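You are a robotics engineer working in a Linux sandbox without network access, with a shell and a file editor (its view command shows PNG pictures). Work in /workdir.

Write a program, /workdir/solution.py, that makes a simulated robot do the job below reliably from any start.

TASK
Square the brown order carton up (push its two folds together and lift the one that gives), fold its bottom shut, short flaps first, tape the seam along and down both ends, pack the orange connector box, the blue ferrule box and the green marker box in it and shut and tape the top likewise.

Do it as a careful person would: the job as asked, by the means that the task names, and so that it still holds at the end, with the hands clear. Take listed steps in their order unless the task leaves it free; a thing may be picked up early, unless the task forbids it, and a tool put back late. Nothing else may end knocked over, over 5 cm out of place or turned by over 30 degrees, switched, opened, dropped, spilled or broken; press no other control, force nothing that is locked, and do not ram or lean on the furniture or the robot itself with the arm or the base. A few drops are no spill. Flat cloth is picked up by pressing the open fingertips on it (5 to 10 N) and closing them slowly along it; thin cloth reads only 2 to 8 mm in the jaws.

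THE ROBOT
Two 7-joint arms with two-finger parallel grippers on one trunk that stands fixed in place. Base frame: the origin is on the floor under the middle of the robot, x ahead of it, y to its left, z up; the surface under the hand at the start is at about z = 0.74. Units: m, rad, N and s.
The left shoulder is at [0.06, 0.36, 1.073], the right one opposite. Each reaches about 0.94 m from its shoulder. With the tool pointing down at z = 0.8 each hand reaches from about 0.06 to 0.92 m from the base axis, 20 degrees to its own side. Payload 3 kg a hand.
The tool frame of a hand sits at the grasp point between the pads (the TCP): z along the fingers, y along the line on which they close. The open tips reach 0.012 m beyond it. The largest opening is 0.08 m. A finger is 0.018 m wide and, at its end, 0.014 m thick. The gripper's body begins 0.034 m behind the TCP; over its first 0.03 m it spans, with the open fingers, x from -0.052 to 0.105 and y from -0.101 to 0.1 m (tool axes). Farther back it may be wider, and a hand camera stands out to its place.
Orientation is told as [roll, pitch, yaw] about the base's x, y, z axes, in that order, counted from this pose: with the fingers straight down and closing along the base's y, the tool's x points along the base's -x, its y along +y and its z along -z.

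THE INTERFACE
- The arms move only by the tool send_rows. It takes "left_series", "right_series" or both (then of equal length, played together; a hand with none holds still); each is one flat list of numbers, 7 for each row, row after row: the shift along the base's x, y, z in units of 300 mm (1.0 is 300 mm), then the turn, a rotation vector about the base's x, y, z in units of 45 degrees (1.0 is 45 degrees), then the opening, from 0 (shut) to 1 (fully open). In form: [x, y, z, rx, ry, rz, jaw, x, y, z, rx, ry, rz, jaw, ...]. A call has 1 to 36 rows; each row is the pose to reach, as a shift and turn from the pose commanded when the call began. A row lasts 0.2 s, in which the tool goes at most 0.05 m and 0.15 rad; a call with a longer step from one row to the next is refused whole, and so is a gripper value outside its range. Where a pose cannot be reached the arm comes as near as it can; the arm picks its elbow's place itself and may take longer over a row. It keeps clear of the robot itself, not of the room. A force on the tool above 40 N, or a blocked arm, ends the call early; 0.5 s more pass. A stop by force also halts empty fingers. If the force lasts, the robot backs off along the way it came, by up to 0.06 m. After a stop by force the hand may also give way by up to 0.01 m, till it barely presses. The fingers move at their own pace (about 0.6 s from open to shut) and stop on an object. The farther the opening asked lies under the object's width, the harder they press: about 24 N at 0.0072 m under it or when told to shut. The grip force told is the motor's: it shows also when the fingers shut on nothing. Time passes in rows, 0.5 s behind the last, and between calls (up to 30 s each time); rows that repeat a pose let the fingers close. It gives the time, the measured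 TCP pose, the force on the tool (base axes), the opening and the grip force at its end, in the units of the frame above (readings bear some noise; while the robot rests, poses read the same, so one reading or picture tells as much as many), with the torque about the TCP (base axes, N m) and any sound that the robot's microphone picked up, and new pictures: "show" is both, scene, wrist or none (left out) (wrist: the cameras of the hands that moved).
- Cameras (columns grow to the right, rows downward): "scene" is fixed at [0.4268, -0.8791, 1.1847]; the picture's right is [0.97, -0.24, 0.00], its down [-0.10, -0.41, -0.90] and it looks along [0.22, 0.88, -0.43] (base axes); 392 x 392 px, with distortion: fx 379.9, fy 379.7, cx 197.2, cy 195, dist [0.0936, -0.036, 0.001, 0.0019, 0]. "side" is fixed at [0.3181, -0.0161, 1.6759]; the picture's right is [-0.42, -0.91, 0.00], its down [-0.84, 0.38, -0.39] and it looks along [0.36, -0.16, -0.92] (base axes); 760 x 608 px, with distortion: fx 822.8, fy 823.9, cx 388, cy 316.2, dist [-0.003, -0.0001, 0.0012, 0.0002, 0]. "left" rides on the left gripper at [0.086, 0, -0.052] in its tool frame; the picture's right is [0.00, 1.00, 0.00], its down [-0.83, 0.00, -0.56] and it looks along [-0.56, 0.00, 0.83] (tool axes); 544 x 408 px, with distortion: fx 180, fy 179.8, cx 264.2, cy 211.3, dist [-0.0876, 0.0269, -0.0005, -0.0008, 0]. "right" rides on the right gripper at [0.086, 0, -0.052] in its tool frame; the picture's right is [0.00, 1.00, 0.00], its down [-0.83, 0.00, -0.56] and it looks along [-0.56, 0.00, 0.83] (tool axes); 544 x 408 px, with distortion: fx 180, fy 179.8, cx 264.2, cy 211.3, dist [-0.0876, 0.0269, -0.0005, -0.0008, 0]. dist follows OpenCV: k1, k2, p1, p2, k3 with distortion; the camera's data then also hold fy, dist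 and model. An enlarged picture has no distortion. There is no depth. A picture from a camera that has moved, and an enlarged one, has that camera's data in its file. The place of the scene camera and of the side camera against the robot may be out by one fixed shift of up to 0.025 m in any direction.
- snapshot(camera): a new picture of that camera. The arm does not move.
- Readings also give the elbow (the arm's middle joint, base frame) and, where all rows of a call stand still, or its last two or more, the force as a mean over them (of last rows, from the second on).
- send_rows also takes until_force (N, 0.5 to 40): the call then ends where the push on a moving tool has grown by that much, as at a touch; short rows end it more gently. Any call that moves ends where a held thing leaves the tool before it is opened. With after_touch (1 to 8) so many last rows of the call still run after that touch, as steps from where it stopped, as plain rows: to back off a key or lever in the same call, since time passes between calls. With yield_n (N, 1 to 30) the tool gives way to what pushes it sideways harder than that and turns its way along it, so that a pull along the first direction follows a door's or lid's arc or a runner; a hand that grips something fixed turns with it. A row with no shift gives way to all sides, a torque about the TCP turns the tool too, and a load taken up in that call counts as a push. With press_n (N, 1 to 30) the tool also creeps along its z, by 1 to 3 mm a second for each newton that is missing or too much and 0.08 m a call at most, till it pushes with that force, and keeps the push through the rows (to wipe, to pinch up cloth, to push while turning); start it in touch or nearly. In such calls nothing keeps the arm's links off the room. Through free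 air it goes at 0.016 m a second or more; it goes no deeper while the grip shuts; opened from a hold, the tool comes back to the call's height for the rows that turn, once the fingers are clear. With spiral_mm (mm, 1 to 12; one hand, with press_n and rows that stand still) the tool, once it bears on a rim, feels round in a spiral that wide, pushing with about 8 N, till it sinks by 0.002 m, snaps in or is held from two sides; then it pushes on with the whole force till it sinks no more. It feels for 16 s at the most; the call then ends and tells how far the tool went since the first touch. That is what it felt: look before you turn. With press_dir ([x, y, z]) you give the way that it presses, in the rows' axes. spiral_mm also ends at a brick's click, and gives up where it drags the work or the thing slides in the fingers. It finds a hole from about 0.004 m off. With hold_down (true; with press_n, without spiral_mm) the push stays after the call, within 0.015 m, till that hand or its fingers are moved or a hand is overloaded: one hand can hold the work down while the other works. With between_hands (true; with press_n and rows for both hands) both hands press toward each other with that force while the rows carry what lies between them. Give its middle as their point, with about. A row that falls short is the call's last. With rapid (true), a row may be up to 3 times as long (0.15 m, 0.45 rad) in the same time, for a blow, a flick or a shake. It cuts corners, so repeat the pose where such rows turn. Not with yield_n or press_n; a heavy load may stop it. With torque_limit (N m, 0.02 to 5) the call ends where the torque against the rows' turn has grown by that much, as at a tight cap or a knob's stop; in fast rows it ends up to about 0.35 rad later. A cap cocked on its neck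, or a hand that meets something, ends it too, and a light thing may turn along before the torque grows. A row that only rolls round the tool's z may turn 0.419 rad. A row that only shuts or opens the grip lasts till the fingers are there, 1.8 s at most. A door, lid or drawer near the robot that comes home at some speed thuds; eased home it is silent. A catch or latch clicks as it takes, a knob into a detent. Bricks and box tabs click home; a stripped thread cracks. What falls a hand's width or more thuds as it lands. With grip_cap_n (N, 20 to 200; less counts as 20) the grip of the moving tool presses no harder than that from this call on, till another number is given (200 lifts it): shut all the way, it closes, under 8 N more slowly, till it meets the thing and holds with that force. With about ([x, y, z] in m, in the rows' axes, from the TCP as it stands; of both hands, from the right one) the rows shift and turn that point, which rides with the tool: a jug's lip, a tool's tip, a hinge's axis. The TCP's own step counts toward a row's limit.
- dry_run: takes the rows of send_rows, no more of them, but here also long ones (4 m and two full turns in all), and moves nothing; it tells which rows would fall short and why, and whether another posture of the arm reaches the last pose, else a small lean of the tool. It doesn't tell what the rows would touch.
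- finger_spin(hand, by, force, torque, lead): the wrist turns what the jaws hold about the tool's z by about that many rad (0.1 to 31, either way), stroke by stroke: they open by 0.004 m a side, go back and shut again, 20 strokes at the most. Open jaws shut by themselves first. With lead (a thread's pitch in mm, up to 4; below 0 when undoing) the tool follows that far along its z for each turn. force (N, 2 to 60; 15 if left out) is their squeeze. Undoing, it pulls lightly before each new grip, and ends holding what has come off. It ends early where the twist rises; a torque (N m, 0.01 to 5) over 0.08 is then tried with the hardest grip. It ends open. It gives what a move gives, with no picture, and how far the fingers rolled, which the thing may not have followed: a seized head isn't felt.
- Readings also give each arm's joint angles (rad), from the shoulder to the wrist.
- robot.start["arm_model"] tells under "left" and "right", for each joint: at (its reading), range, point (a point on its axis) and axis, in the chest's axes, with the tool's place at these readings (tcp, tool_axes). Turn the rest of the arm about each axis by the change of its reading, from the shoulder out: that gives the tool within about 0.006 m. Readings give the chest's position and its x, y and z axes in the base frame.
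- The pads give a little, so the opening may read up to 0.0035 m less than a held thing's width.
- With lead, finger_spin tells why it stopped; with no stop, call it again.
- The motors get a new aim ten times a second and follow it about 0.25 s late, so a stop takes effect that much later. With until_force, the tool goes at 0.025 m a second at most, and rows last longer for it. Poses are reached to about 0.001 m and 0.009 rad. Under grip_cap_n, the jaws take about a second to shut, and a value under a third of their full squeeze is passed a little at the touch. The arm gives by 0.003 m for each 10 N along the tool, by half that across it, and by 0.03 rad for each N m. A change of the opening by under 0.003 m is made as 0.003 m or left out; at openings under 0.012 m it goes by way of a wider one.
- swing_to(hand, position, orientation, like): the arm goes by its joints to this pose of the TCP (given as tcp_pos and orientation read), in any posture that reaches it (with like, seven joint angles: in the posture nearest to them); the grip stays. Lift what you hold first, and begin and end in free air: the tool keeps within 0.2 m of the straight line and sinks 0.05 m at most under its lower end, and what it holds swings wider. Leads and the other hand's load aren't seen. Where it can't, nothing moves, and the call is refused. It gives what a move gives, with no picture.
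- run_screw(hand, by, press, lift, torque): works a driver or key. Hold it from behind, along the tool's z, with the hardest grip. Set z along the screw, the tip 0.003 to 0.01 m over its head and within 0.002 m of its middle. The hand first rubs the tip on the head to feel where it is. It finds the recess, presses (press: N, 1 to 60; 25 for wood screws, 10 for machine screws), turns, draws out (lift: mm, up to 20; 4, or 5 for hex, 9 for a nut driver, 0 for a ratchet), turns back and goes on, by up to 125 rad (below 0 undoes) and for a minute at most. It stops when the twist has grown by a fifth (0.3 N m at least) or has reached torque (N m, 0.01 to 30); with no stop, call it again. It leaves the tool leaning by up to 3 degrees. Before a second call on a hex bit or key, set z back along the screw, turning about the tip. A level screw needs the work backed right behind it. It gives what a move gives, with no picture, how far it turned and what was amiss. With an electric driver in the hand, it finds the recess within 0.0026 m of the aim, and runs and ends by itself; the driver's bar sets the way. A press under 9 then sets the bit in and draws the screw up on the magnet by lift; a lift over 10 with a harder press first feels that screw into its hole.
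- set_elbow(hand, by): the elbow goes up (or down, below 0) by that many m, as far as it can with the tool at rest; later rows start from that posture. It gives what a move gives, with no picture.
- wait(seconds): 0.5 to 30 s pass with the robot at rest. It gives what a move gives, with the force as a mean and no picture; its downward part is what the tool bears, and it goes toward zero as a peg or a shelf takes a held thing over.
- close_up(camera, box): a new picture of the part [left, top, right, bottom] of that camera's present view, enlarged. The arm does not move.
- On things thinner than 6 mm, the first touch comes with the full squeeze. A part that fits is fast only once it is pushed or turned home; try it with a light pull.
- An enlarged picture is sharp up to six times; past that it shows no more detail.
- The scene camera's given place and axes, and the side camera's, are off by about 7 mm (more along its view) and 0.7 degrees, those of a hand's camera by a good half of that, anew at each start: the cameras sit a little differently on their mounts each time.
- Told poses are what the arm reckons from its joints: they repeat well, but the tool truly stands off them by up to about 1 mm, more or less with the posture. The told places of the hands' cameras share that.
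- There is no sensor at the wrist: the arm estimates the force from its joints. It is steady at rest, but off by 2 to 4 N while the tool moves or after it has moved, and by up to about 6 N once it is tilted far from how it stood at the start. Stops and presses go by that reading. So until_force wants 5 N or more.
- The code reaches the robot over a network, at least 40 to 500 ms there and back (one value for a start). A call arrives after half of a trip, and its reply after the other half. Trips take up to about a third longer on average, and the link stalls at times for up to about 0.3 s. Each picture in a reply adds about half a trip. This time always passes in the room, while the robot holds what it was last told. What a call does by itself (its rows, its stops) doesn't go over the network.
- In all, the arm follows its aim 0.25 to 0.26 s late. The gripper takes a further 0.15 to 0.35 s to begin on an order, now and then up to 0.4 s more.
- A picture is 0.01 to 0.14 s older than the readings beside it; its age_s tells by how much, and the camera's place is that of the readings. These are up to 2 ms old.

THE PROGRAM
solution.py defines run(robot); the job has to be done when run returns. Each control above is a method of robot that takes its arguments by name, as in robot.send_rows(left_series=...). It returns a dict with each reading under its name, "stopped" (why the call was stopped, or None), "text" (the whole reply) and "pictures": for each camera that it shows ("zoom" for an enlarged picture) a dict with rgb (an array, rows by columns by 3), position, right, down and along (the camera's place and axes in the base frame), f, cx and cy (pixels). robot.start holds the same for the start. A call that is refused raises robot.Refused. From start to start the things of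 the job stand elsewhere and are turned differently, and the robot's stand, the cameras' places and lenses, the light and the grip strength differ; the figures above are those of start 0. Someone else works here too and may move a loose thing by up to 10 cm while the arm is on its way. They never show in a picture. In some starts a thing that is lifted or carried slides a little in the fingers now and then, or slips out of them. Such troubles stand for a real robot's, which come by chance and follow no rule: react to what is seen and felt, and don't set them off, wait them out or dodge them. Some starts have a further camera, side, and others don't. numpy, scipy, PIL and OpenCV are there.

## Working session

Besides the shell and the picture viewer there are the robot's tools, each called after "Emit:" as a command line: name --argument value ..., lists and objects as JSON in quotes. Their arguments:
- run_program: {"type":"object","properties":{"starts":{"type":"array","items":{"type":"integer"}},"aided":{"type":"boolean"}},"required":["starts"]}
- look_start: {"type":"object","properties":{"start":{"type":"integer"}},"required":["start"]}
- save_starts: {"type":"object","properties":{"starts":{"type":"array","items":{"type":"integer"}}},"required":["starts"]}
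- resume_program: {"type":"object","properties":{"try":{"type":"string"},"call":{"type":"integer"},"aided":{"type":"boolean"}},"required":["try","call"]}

Start 0 reads:
t: 0.0
left_tcp_pos: [0.5503, 0.2135, 1.0261]
left_orientation: [-0.002, 0.0, 0.003]
left_contact_force: [0.0, 0.0, 0.0]
left_moment: [0.0, 0.0, 0.0]
left_grip_width: 0.08
left_grasp_force: 0.1
left_joint angles: [0.199, -0.056, 0.091, 2.258, 0.009, 0.939, 0.288]
left_elbow: [0.122, 0.34, 1.3931]
right_tcp_pos: [0.5049, -0.3471, 0.9773]
right_orientation: [0.0, 0.0, -0.002]
right_contact_force: [0.0, 0.0, 0.0]
right_moment: [0.0, 0.0, 0.0]
right_grip_width: 0.08
right_grasp_force: 0.1
right_joint angles: [0.002, -0.171, 0.028, 2.529, 0.005, 0.784, 0.026]
right_elbow: [0.0879, -0.3579, 1.398]
chest position: [-0.0002, -0.0001, 1.0728]
chest axes: [[1.0, 0.0, 0.0], [0.0, 1.0, 0.0], [0.0, 0.0, 1.0]]
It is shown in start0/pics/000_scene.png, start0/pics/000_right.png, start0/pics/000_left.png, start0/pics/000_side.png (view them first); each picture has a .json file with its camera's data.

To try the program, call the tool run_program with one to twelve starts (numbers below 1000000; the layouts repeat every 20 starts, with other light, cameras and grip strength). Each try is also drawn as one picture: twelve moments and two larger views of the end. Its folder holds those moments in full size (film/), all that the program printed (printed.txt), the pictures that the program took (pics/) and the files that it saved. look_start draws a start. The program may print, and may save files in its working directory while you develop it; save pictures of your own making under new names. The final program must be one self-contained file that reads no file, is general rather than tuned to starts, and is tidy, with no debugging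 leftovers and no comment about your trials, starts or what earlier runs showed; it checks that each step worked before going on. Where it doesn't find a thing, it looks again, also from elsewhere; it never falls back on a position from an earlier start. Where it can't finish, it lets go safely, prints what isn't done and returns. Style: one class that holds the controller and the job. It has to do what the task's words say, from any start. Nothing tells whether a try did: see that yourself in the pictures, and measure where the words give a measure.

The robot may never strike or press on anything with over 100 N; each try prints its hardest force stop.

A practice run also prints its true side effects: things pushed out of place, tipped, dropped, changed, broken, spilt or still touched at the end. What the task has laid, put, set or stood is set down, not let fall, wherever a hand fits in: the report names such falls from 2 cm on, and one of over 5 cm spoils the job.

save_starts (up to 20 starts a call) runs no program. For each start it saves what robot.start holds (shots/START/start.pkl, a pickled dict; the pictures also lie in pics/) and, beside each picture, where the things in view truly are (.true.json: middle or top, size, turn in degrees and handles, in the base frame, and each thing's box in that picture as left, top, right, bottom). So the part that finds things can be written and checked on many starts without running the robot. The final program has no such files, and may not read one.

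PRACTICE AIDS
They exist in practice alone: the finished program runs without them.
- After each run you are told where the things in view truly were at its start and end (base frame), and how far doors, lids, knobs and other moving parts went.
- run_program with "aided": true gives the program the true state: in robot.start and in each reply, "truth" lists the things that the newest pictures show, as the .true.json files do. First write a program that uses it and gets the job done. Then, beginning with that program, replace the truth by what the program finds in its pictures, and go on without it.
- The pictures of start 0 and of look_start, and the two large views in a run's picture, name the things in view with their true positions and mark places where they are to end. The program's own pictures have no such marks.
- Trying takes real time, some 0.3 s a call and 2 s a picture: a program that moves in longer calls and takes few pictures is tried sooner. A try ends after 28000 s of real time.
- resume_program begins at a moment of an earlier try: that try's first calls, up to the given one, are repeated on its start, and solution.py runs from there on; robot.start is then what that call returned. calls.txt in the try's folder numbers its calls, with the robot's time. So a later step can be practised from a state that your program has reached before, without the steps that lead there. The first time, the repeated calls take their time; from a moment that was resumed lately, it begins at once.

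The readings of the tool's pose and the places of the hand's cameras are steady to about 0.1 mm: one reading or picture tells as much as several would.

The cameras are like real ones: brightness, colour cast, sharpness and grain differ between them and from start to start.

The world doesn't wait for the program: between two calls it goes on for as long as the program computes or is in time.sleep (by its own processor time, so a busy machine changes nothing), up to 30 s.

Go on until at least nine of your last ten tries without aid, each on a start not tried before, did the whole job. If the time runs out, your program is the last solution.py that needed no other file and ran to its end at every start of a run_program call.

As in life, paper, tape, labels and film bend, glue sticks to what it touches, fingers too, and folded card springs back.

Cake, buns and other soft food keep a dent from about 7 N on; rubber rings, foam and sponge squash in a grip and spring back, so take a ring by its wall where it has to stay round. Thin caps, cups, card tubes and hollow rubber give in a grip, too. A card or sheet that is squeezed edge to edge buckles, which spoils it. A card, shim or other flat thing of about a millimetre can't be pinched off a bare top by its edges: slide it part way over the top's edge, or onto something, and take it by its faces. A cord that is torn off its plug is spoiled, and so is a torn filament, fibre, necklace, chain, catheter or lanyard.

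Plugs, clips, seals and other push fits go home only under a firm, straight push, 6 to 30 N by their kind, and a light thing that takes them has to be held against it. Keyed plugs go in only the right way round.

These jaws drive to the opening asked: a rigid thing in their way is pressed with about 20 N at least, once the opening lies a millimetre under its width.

```bash
cd /workdir; ls -laR . | head -50; nproc; free -g; python3 --version; cat start0/pics/*.json
```

```text
.:
total 16
drwxr-xr-x  4 agent agent 4096 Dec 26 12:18 .
drwxr-xr-x 22 root  root  4096 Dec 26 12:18 ..
drwxr-xr-x  2 agent agent 4096 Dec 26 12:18 pics
drwxr-xr-x  3 agent agent 4096 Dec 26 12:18 start0

./pics:
total 8
drwxr-xr-x 2 agent agent 4096 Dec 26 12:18 .
drwxr-xr-x 4 agent agent 4096 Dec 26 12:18 ..

./start0:
total 12
drwxr-xr-x 3 agent agent 4096 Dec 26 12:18 .
drwxr-xr-x 4 agent agent 4096 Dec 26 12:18 ..
drwxr-xr-x 2 agent agent 4096 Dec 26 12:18 pics

./start0/pics:
total 1544
drwxr-xr-x 2 agent agent   4096 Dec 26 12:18 .
drwxr-xr-x 3 agent agent   4096 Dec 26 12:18 ..
-rw-r--r-- 1 agent agent    276 Jan  1  1970 000_left.json
-rw-r--r-- 1 agent agent 331517 Jan  1  1970 000_left.png
-rw-r--r-- 1 agent agent    278 Jan  1  1970 000_right.json
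-rw-r--r-- 1 agent agent 262772 Jan  1  1970 000_right.png
-rw-r--r-- 1 agent agent    275 Jan  1  1970 000_scene.json
-rw-r--r-- 1 agent agent 248950 Jan  1  1970 000_scene.png
-rw-r--r-- 1 agent agent    278 Jan  1  1970 000_side.json
-rw-r--r-- 1 agent agent 706698 Jan  1  1970 000_side.png
2
               total        used        free      shared  buff/cache   available
Mem:               3           0           3           0           0           3
Swap:              0           0           0
Python 3.13.15
{"position": [0.4651, 0.2127, 1.0773], "right": [-0.0029, 1.0, -0.0018], "down": [0.8266, 0.0035, 0.5627], "along": [0.5627, 0.0002, -0.8266], "f": 180.0, "cx": 264.2, "cy": 211.3, "fy": 179.8, "dist": [-0.0876, 0.0269, -0.0005, -0.0008, 0], "model": "radial", "age_s": 0.027}{"position": [0.4195, -0.3465, 1.0303], "right": [0.0019, 1.0, -0.0004], "down": [0.8273, -0.0014, 0.5618], "along": [0.5618, -0.0014, -0.8273], "f": 180.0, "cx": 264.2, "cy": 211.3, "fy": 179.8, "dist": [-0.0876, 0.0269, -0.0005, -0.0008, 0], "model": "radial", "age_s": 0.026}{"position": [0.4268, -0.8791, 1.1847], "right": [0.9709, -0.2397, 0.0], "down": [-0.1024, -0.4146, -0.9042], "along": [0.2167, 0.8779, -0.4271], "f": 379.9, "cx": 197.2, "cy": 195.0, "fy": 379.7, "dist": [0.0936, -0.036, 0.001, 0.0019, 0], "model": "radial", "age_s": 0.042}{"position": [0.3181, -0.0161, 1.6759], "right": [-0.4159, -0.9094, 0.0], "down": [-0.8357, 0.3822, -0.3945], "along": [0.3587, -0.1641, -0.9189], "f": 822.8, "cx": 388.0, "cy": 316.2, "fy": 823.9, "dist": [-0.003, -0.0001, 0.0012, 0.0002, 0], "model": "radial", "age_s": 0.029}
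```

View /workdir/start0/pics/000_scene.png

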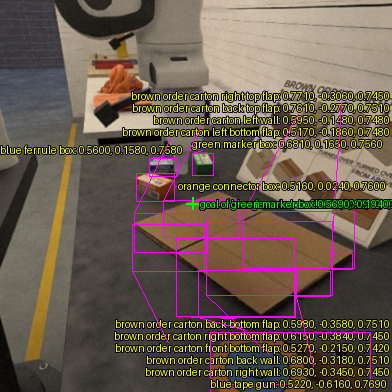

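View /workdir/start0/pics/000_side.png

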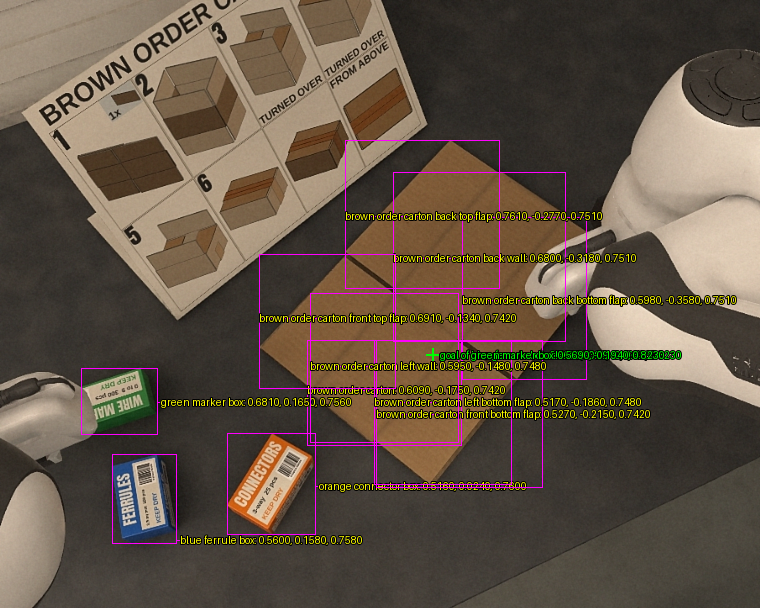

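View /workdir/start0/pics/000_left.png

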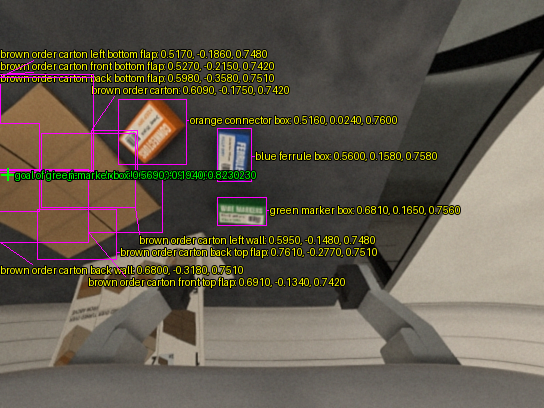

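View /workdir/start0/pics/000_right.png

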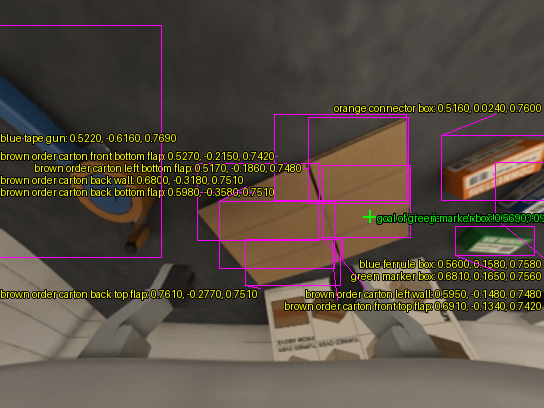

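Emit:
save_starts --starts '[0,1,2,3,4,5,6,7,8,9,10,11,12,13,14,15,16,17,18,19]'

```text
shots/0: start.pkl, pics/000_scene.true.json, pics/000_right.true.json, pics/000_left.true.json, pics/000_side.true.json
shots/1: start.pkl, pics/000_scene.true.json, pics/000_right.true.json, pics/000_left.true.json, pics/000_side.true.json
shots/2: start.pkl, pics/000_scene.true.json, pics/000_right.true.json, pics/000_left.true.json, pics/000_side.true.json
shots/3: start.pkl, pics/000_scene.true.json, pics/000_right.true.json, pics/000_left.true.json, pics/000_side.true.json
shots/4: start.pkl, pics/000_scene.true.json, pics/000_right.true.json, pics/000_left.true.json, pics/000_side.true.json
shots/5: start.pkl, pics/000_scene.true.json, pics/000_right.true.json, pics/000_left.true.json, pics/000_side.true.json
shots/6: start.pkl, pics/000_scene.true.json, pics/000_right.true.json, pics/000_left.true.json, pics/000_side.true.json
shots/7: start.pkl, pics/000_scene.true.json, pics/000_right.true.json, pics/000_left.true.json, pics/000_side.true.json
shots/8: start.pkl, pics/000_scene.true.json, pics/000_right.true.json, pics/000_left.true.json, pics/000_side.true.json
shots/9: start.pkl, pics/000_scene.true.json, pics/000_right.true.json, pics/000_left.true.json, pics/000_side.true.json
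shots/10: start.pkl, pics/000_scene.true.json, pics/000_right.true.json, pics/000_left.true.json, pics/000_side.true.json
shots/11: start.pkl, pics/000_scene.true.json, pics/000_right.true.json, pics/000_left.true.json, pics/000_side.true.json
shots/12: start.pkl, pics/000_scene.true.json, pics/000_right.true.json, pics/000_left.true.json, pics/000_side.true.json
shots/13: start.pkl, pics/000_scene.true.json, pics/000_right.true.json, pics/000_left.true.json, pics/000_side.true.json
shots/14: start.pkl, pics/000_scene.true.json, pics/000_right.true.json, pics/000_left.true.json, pics/000_side.true.json
shots/15: start.pkl, pics/000_scene.true.json, pics/000_right.true.json, pics/000_left.true.json, pics/000_side.true.json
shots/16: start.pkl, pics/000_scene.true.json, pics/000_right.true.json, pics/000_left.true.json, pics/000_side.true.json
shots/17: start.pkl, pics/000_scene.true.json, pics/000_right.true.json, pics/000_left.true.json, pics/000_side.true.json
shots/18: start.pkl, pics/000_scene.true.json, pics/000_right.true.json, pics/000_left.true.json, pics/000_side.true.json
shots/19: start.pkl, pics/000_scene.true.json, pics/000_right.true.json, pics/000_left.true.json, pics/000_side.true.json
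```

```bash
cd /workdir; ls -R shots/0; cat shots/0/pics/000_right.true.json; echo; python3 -c "
import pickle
d=pickle.load(open('shots/0/start.pkl','rb'))
for k,v in d.items():
    if k=='pictures':
        for c,p in v.items(): print(c,{a:(b.shape if a=='rgb' else b) for a,b in p.items()})
    else: print(k,':',v)
"; pip list 2>/dev/null
```

```text
shots/0:
pics
start.pkl

shots/0/pics:
000_left.json
000_left.png
000_left.true.json
000_right.json
000_right.png
000_right.true.json
000_scene.json
000_scene.png
000_scene.true.json
000_side.json
000_side.png
000_side.true.json
{"time_s": 0.0, "things": [{"name": "brown order carton", "centre": [0.609, -0.175, 0.742], "size": [0.22, 0.101, 0.004], "yaw": -64.0, "tilt": 0, "foot_top_z": [0.74, 0.743]}, {"name": "orange connector box", "centre": [0.516, 0.024, 0.76], "size": [0.09, 0.052, 0.04], "yaw": -54.0, "tilt": 0, "foot_top_z": [0.74, 0.78], "box": [441, 135, 550, 200]}, {"name": "brown order carton inside", "top": [0.569, -0.194, 0.823], "size": [0.208, 0.148], "yaw": -64.0}, {"name": "blue ferrule box", "centre": [0.56, 0.158, 0.758], "size": [0.08, 0.05, 0.036], "yaw": -9.0, "tilt": 0, "foot_top_z": [0.74, 0.776], "box": [495, 162, 608, 218]}, {"name": "green marker box", "centre": [0.681, 0.165, 0.756], "size": [0.1, 0.048, 0.032], "yaw": 85.0, "tilt": 0, "foot_top_z": [0.74, 0.772], "box": [455, 226, 534, 255]}, {"name": "brown order carton back bottom flap", "centre": [0.598, -0.358, 0.751], "handles": [[0.585, -0.405, 0.751]], "moves": "turns", "axis": [0.44, -0.9, 0.0], "pivot": [0.634, -0.34, 0.751], "now": 0.0, "shut_open": [90.0, 0.0], "box": [197, 163, 319, 240]}, {"name": "brown order carton right bottom flap", "centre": [0.615, -0.384, 0.745], "handles": [[0.574, -0.375, 0.744]], "moves": "turns", "axis":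 [-0.44, 0.9, -0.03], "pivot": [0.651, -0.366, 0.745], "now": -0.0, "shut_open": [90.0, 0.0]}, {"name": "brown order carton front bottom flap", "centre": [0.527, -0.215, 0.742], "handles": [[0.482, -0.197, 0.742]], "moves": "turns", "axis": [-0.44, 0.9, 0.0], "pivot": [0.563, -0.197, 0.742], "now": 0.0, "shut_open": [90.0, 0.0], "box": [274, 114, 406, 200]}, {"name": "brown order carton left bottom flap", "centre": [0.517, -0.186, 0.748], "handles": [[0.499, -0.224, 0.749]], "moves": "turns", "axis": [0.44, -0.9, 0.03], "pivot": [0.553, -0.168, 0.748], "now": 0.0, "shut_open": [90.0, 0.0], "box": [308, 117, 408, 203]}, {"name": "brown order carton back wall", "centre": [0.68, -0.318, 0.751], "moves": "turns", "axis": [-0.9, -0.44, 0.0], "pivot": [0.728, -0.417, 0.749], "now": 178.0, "shut_open": [90.0, 0.0], "box": [219, 201, 334, 268]}, {"name": "brown order carton right wall", "centre": [0.693, -0.345, 0.745], "moves": "turns", "axis": [-0.9, -0.44, 0.0], "pivot": [0.657, -0.273, 0.743], "now": 2.0, "shut_open": [90.0, 0.0]}, {"name": "brown order carton left wall", "centre": [0.595, -0.148, 0.748], "moves": "turns", "axis": [-0.9, -0.44, 0.0], "pivot": [0.631, -0.219, 0.749], "now": 2.0, "shut_open": [90.0, 0.0], "box": [322, 165, 410, 237]}, {"name": "blue tape gun", "centre": [0.522, -0.616, 0.769], "size": [0.307, 0.125, 0.058], "yaw": 23.0, "tilt": 0, "foot_top_z": [0.74, 0.798], "handles": [[0.443, -0.668, 0.769]], "box": [-115, 25, 161, 257]}, {"name": "brown order carton back top flap", "centre": [0.761, -0.277, 0.751], "handles": [[0.79, -0.263, 0.751]], "moves": "turns", "axis": [-0.44, 0.9, 0.0], "pivot": [0.725, -0.296, 0.751], "now": 0.0, "shut_open": [90.0, 0.0], "box": [245, 239, 340, 285]}, {"name": "brown order carton right top flap", "centre": [0.771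, -0.306, 0.745], "handles": [[0.8, -0.292, 0.745]], "moves": "turns", "axis": [0.44, -0.9, 0.03], "pivot": [0.735, -0.324, 0.745], "now": -0.0, "shut_open": [90.0, 0.0]}, {"name": "brown order carton front top flap", "centre": [0.691, -0.134, 0.742], "handles": [[0.719, -0.12, 0.742]], "moves": "turns", "axis": [0.44, -0.9, 0.0], "pivot": [0.654, -0.152, 0.742], "now": 0.0, "shut_open": [90.0, 0.0], "box": [332, 237, 342, 259]}]}
stopped : None
text : t: 0.0
left_tcp_pos: [0.5503, 0.2135, 1.0261]
left_orientation: [-0.002, 0.0, 0.003]
left_contact_force: [0.0, 0.0, 0.0]
left_moment: [0.0, 0.0, 0.0]
left_grip_width: 0.08
left_grasp_force: 0.1
left_joint angles: [0.199, -0.056, 0.091, 2.258, 0.009, 0.939, 0.288]
left_elbow: [0.122, 0.34, 1.3931]
right_tcp_pos: [0.5049, -0.3471, 0.9773]
right_orientation: [0.0, 0.0, -0.002]
right_contact_force: [0.0, 0.0, 0.0]
right_moment: [0.0, 0.0, 0.0]
right_grip_width: 0.08
right_grasp_force: 0.1
right_joint angles: [0.002, -0.171, 0.028, 2.529, 0.005, 0.784, 0.026]
right_elbow: [0.0879, -0.3579, 1.398]
chest position: [-0.0002, -0.0001, 1.0728]
chest axes: [[1.0, 0.0, 0.0], [0.0, 1.0, 0.0], [0.0, 0.0, 1.0]]
t : 0.0
left_tcp_pos : [0.5503, 0.2135, 1.0261]
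left_orientation : [-0.002, 0.0, 0.003]
left_contact_force : [0.0, 0.0, 0.0]
left_moment : [0.0, 0.0, 0.0]
left_grip_width : 0.08
left_grasp_force : 0.1
left_joint angles : [0.199, -0.056, 0.091, 2.258, 0.009, 0.939, 0.288]
left_elbow : [0.122, 0.34, 1.3931]
right_tcp_pos : [0.5049, -0.3471, 0.9773]
right_orientation : [0.0, 0.0, -0.002]
right_contact_force : [0.0, 0.0, 0.0]
right_moment : [0.0, 0.0, 0.0]
right_grip_width : 0.08
right_grasp_force : 0.1
right_joint angles : [0.002, -0.171, 0.028, 2.529, 0.005, 0.784, 0.026]
right_elbow : [0.0879, -0.3579, 1.398]
chest position : [-0.0002, -0.0001, 1.0728]
chest axes : [[1.0, 0.0, 0.0], [0.0, 1.0, 0.0], [0.0, 0.0, 1.0]]
scene {'position': array([ 0.4268, -0.8791,  1.1847]), 'right': array([ 0.9709, -0.2397,  0.    ]), 'down': array([-0.1024, -0.4146, -0.9042]), 'along': array([ 0.2167,  0.8779, -0.4271]), 'f': 379.9, 'cx': 197.2, 'cy': 195.0, 'fy': 379.7, 'dist': array([ 0.0936, -0.036 ,  0.001 ,  0.0019,  0.    ]), 'model': 'radial', 'age_s': 0.042, 'rgb': (392, 392, 3)}
right {'position': array([ 0.4195, -0.3465,  1.0303]), 'right': array([ 1.9e-03,  1.0e+00, -4.0e-04]), 'down': array([ 0.8273, -0.0014,  0.5618]), 'along': array([ 0.5618, -0.0014, -0.8273]), 'f': 180.0, 'cx': 264.2, 'cy': 211.3, 'fy': 179.8, 'dist': array([-0.0876,  0.0269, -0.0005, -0.0008,  0.    ]), 'model': 'radial', 'age_s': 0.026, 'rgb': (408, 544, 3)}
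left {'position': array([0.4651, 0.2127, 1.0773]), 'right': array([-0.0029,  1.    , -0.0018]), 'down': array([0.8266, 0.0035, 0.5627]), 'along': array([ 5.627e-01,  2.000e-04, -8.266e-01]), 'f': 180.0, 'cx': 264.2, 'cy': 211.3, 'fy': 179.8, 'dist': array([-0.0876,  0.0269, -0.0005, -0.0008,  0.    ]), 'model': 'radial', 'age_s': 0.027, 'rgb': (408, 544, 3)}
side {'position': array([ 0.3181, -0.0161,  1.6759]), 'right': array([-0.4159, -0.9094,  0.    ]), 'down': array([-0.8357,  0.3822, -0.3945]), 'along': array([ 0.3587, -0.1641, -0.9189]), 'f': 822.8, 'cx': 388.0, 'cy': 316.2, 'fy': 823.9, 'dist': array([-0.003 , -0.0001,  0.0012,  0.0002,  0.    ]), 'model': 'radial', 'age_s': 0.029, 'rgb': (608, 760, 3)}
arm_model : {'left': {'at': [0.19914, -0.05568, 0.09023, 2.25758, 0.0082, 0.93829, 0.28798], 'range': [[-2.86234, 2.86234], [-1.72788, 1.72788], [-2.86234, 2.86234], [0.10472, 3.03687], [-2.86234, 2.86234], [-0.57596, 3.12414], [-3.64774, 2.07694]], 'point': [[0.06, 0.36, 0.0], [0.06, 0.36, 0.0], [0.0428, 0.3635, 0.3155], [0.1217, 0.34, 0.3201], [0.4657, 0.2384, 0.16], [0.4657, 0.2384, 0.16], [0.5502, 0.2135, 0.0531]], 'axis': [[0.0, 0.0, -1.0], [0.1978, 0.9802, 0.0], [0.0546, -0.011, -0.9984], [0.2852, 0.9585, 0.005], [-0.7745, 0.2274, 0.5903], [0.2806, 0.9598, -0.0016], [-0.0007, 0.0018, 1.0]], 'slides': [False, False, False, False, False, False, False], 'tcp': [0.5503, 0.2134, -0.0469], 'tool_axes': [[-1.0, -0.0035, -0.0007], [-0.0035, 1.0, -0.0018], [0.0007, -0.0018, -1.0]]}, 'right': {'at': [0.00175, -0.17017, 0.02758, 2.52863, 0.00576, 0.7833, 0.02601], 'range': [[-2.86234, 2.86234], [-1.72788, 1.72788], [-2.86234, 2.86234], [0.10472, 3.03687], [-2.86234, 2.86234], [-0.57596, 3.12414], [-3.64774, 2.07694]], 'point': [[0.06, -0.36, 0.0], [0.06, -0.36, 0.0], [0.0065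, -0.3601, 0.3114], [0.0877, -0.3577, 0.3254], [0.417, -0.3492, 0.1115], [0.417, -0.3492, 0.1115], [0.505, -0.3471, 0.0045]], 'axis': [[0.0, 0.0, 1.0], [-0.0017, 1.0, 0.0], [-0.1694, -0.0003, 0.9855], [-0.0289, 0.9996, -0.0047], [0.7054, 0.0171, -0.7087], [-0.0247, 0.9997, -0.0006], [-0.0001, -0.0006, -1.0]], 'slides': [False, False, False, False, False, False, False], 'tcp': [0.505, -0.3471, -0.0955], 'tool_axes': [[-1.0, 0.0012, 0.0001], [0.0012, 1.0, -0.0006], [-0.0001, -0.0006, -1.0]]}}
```

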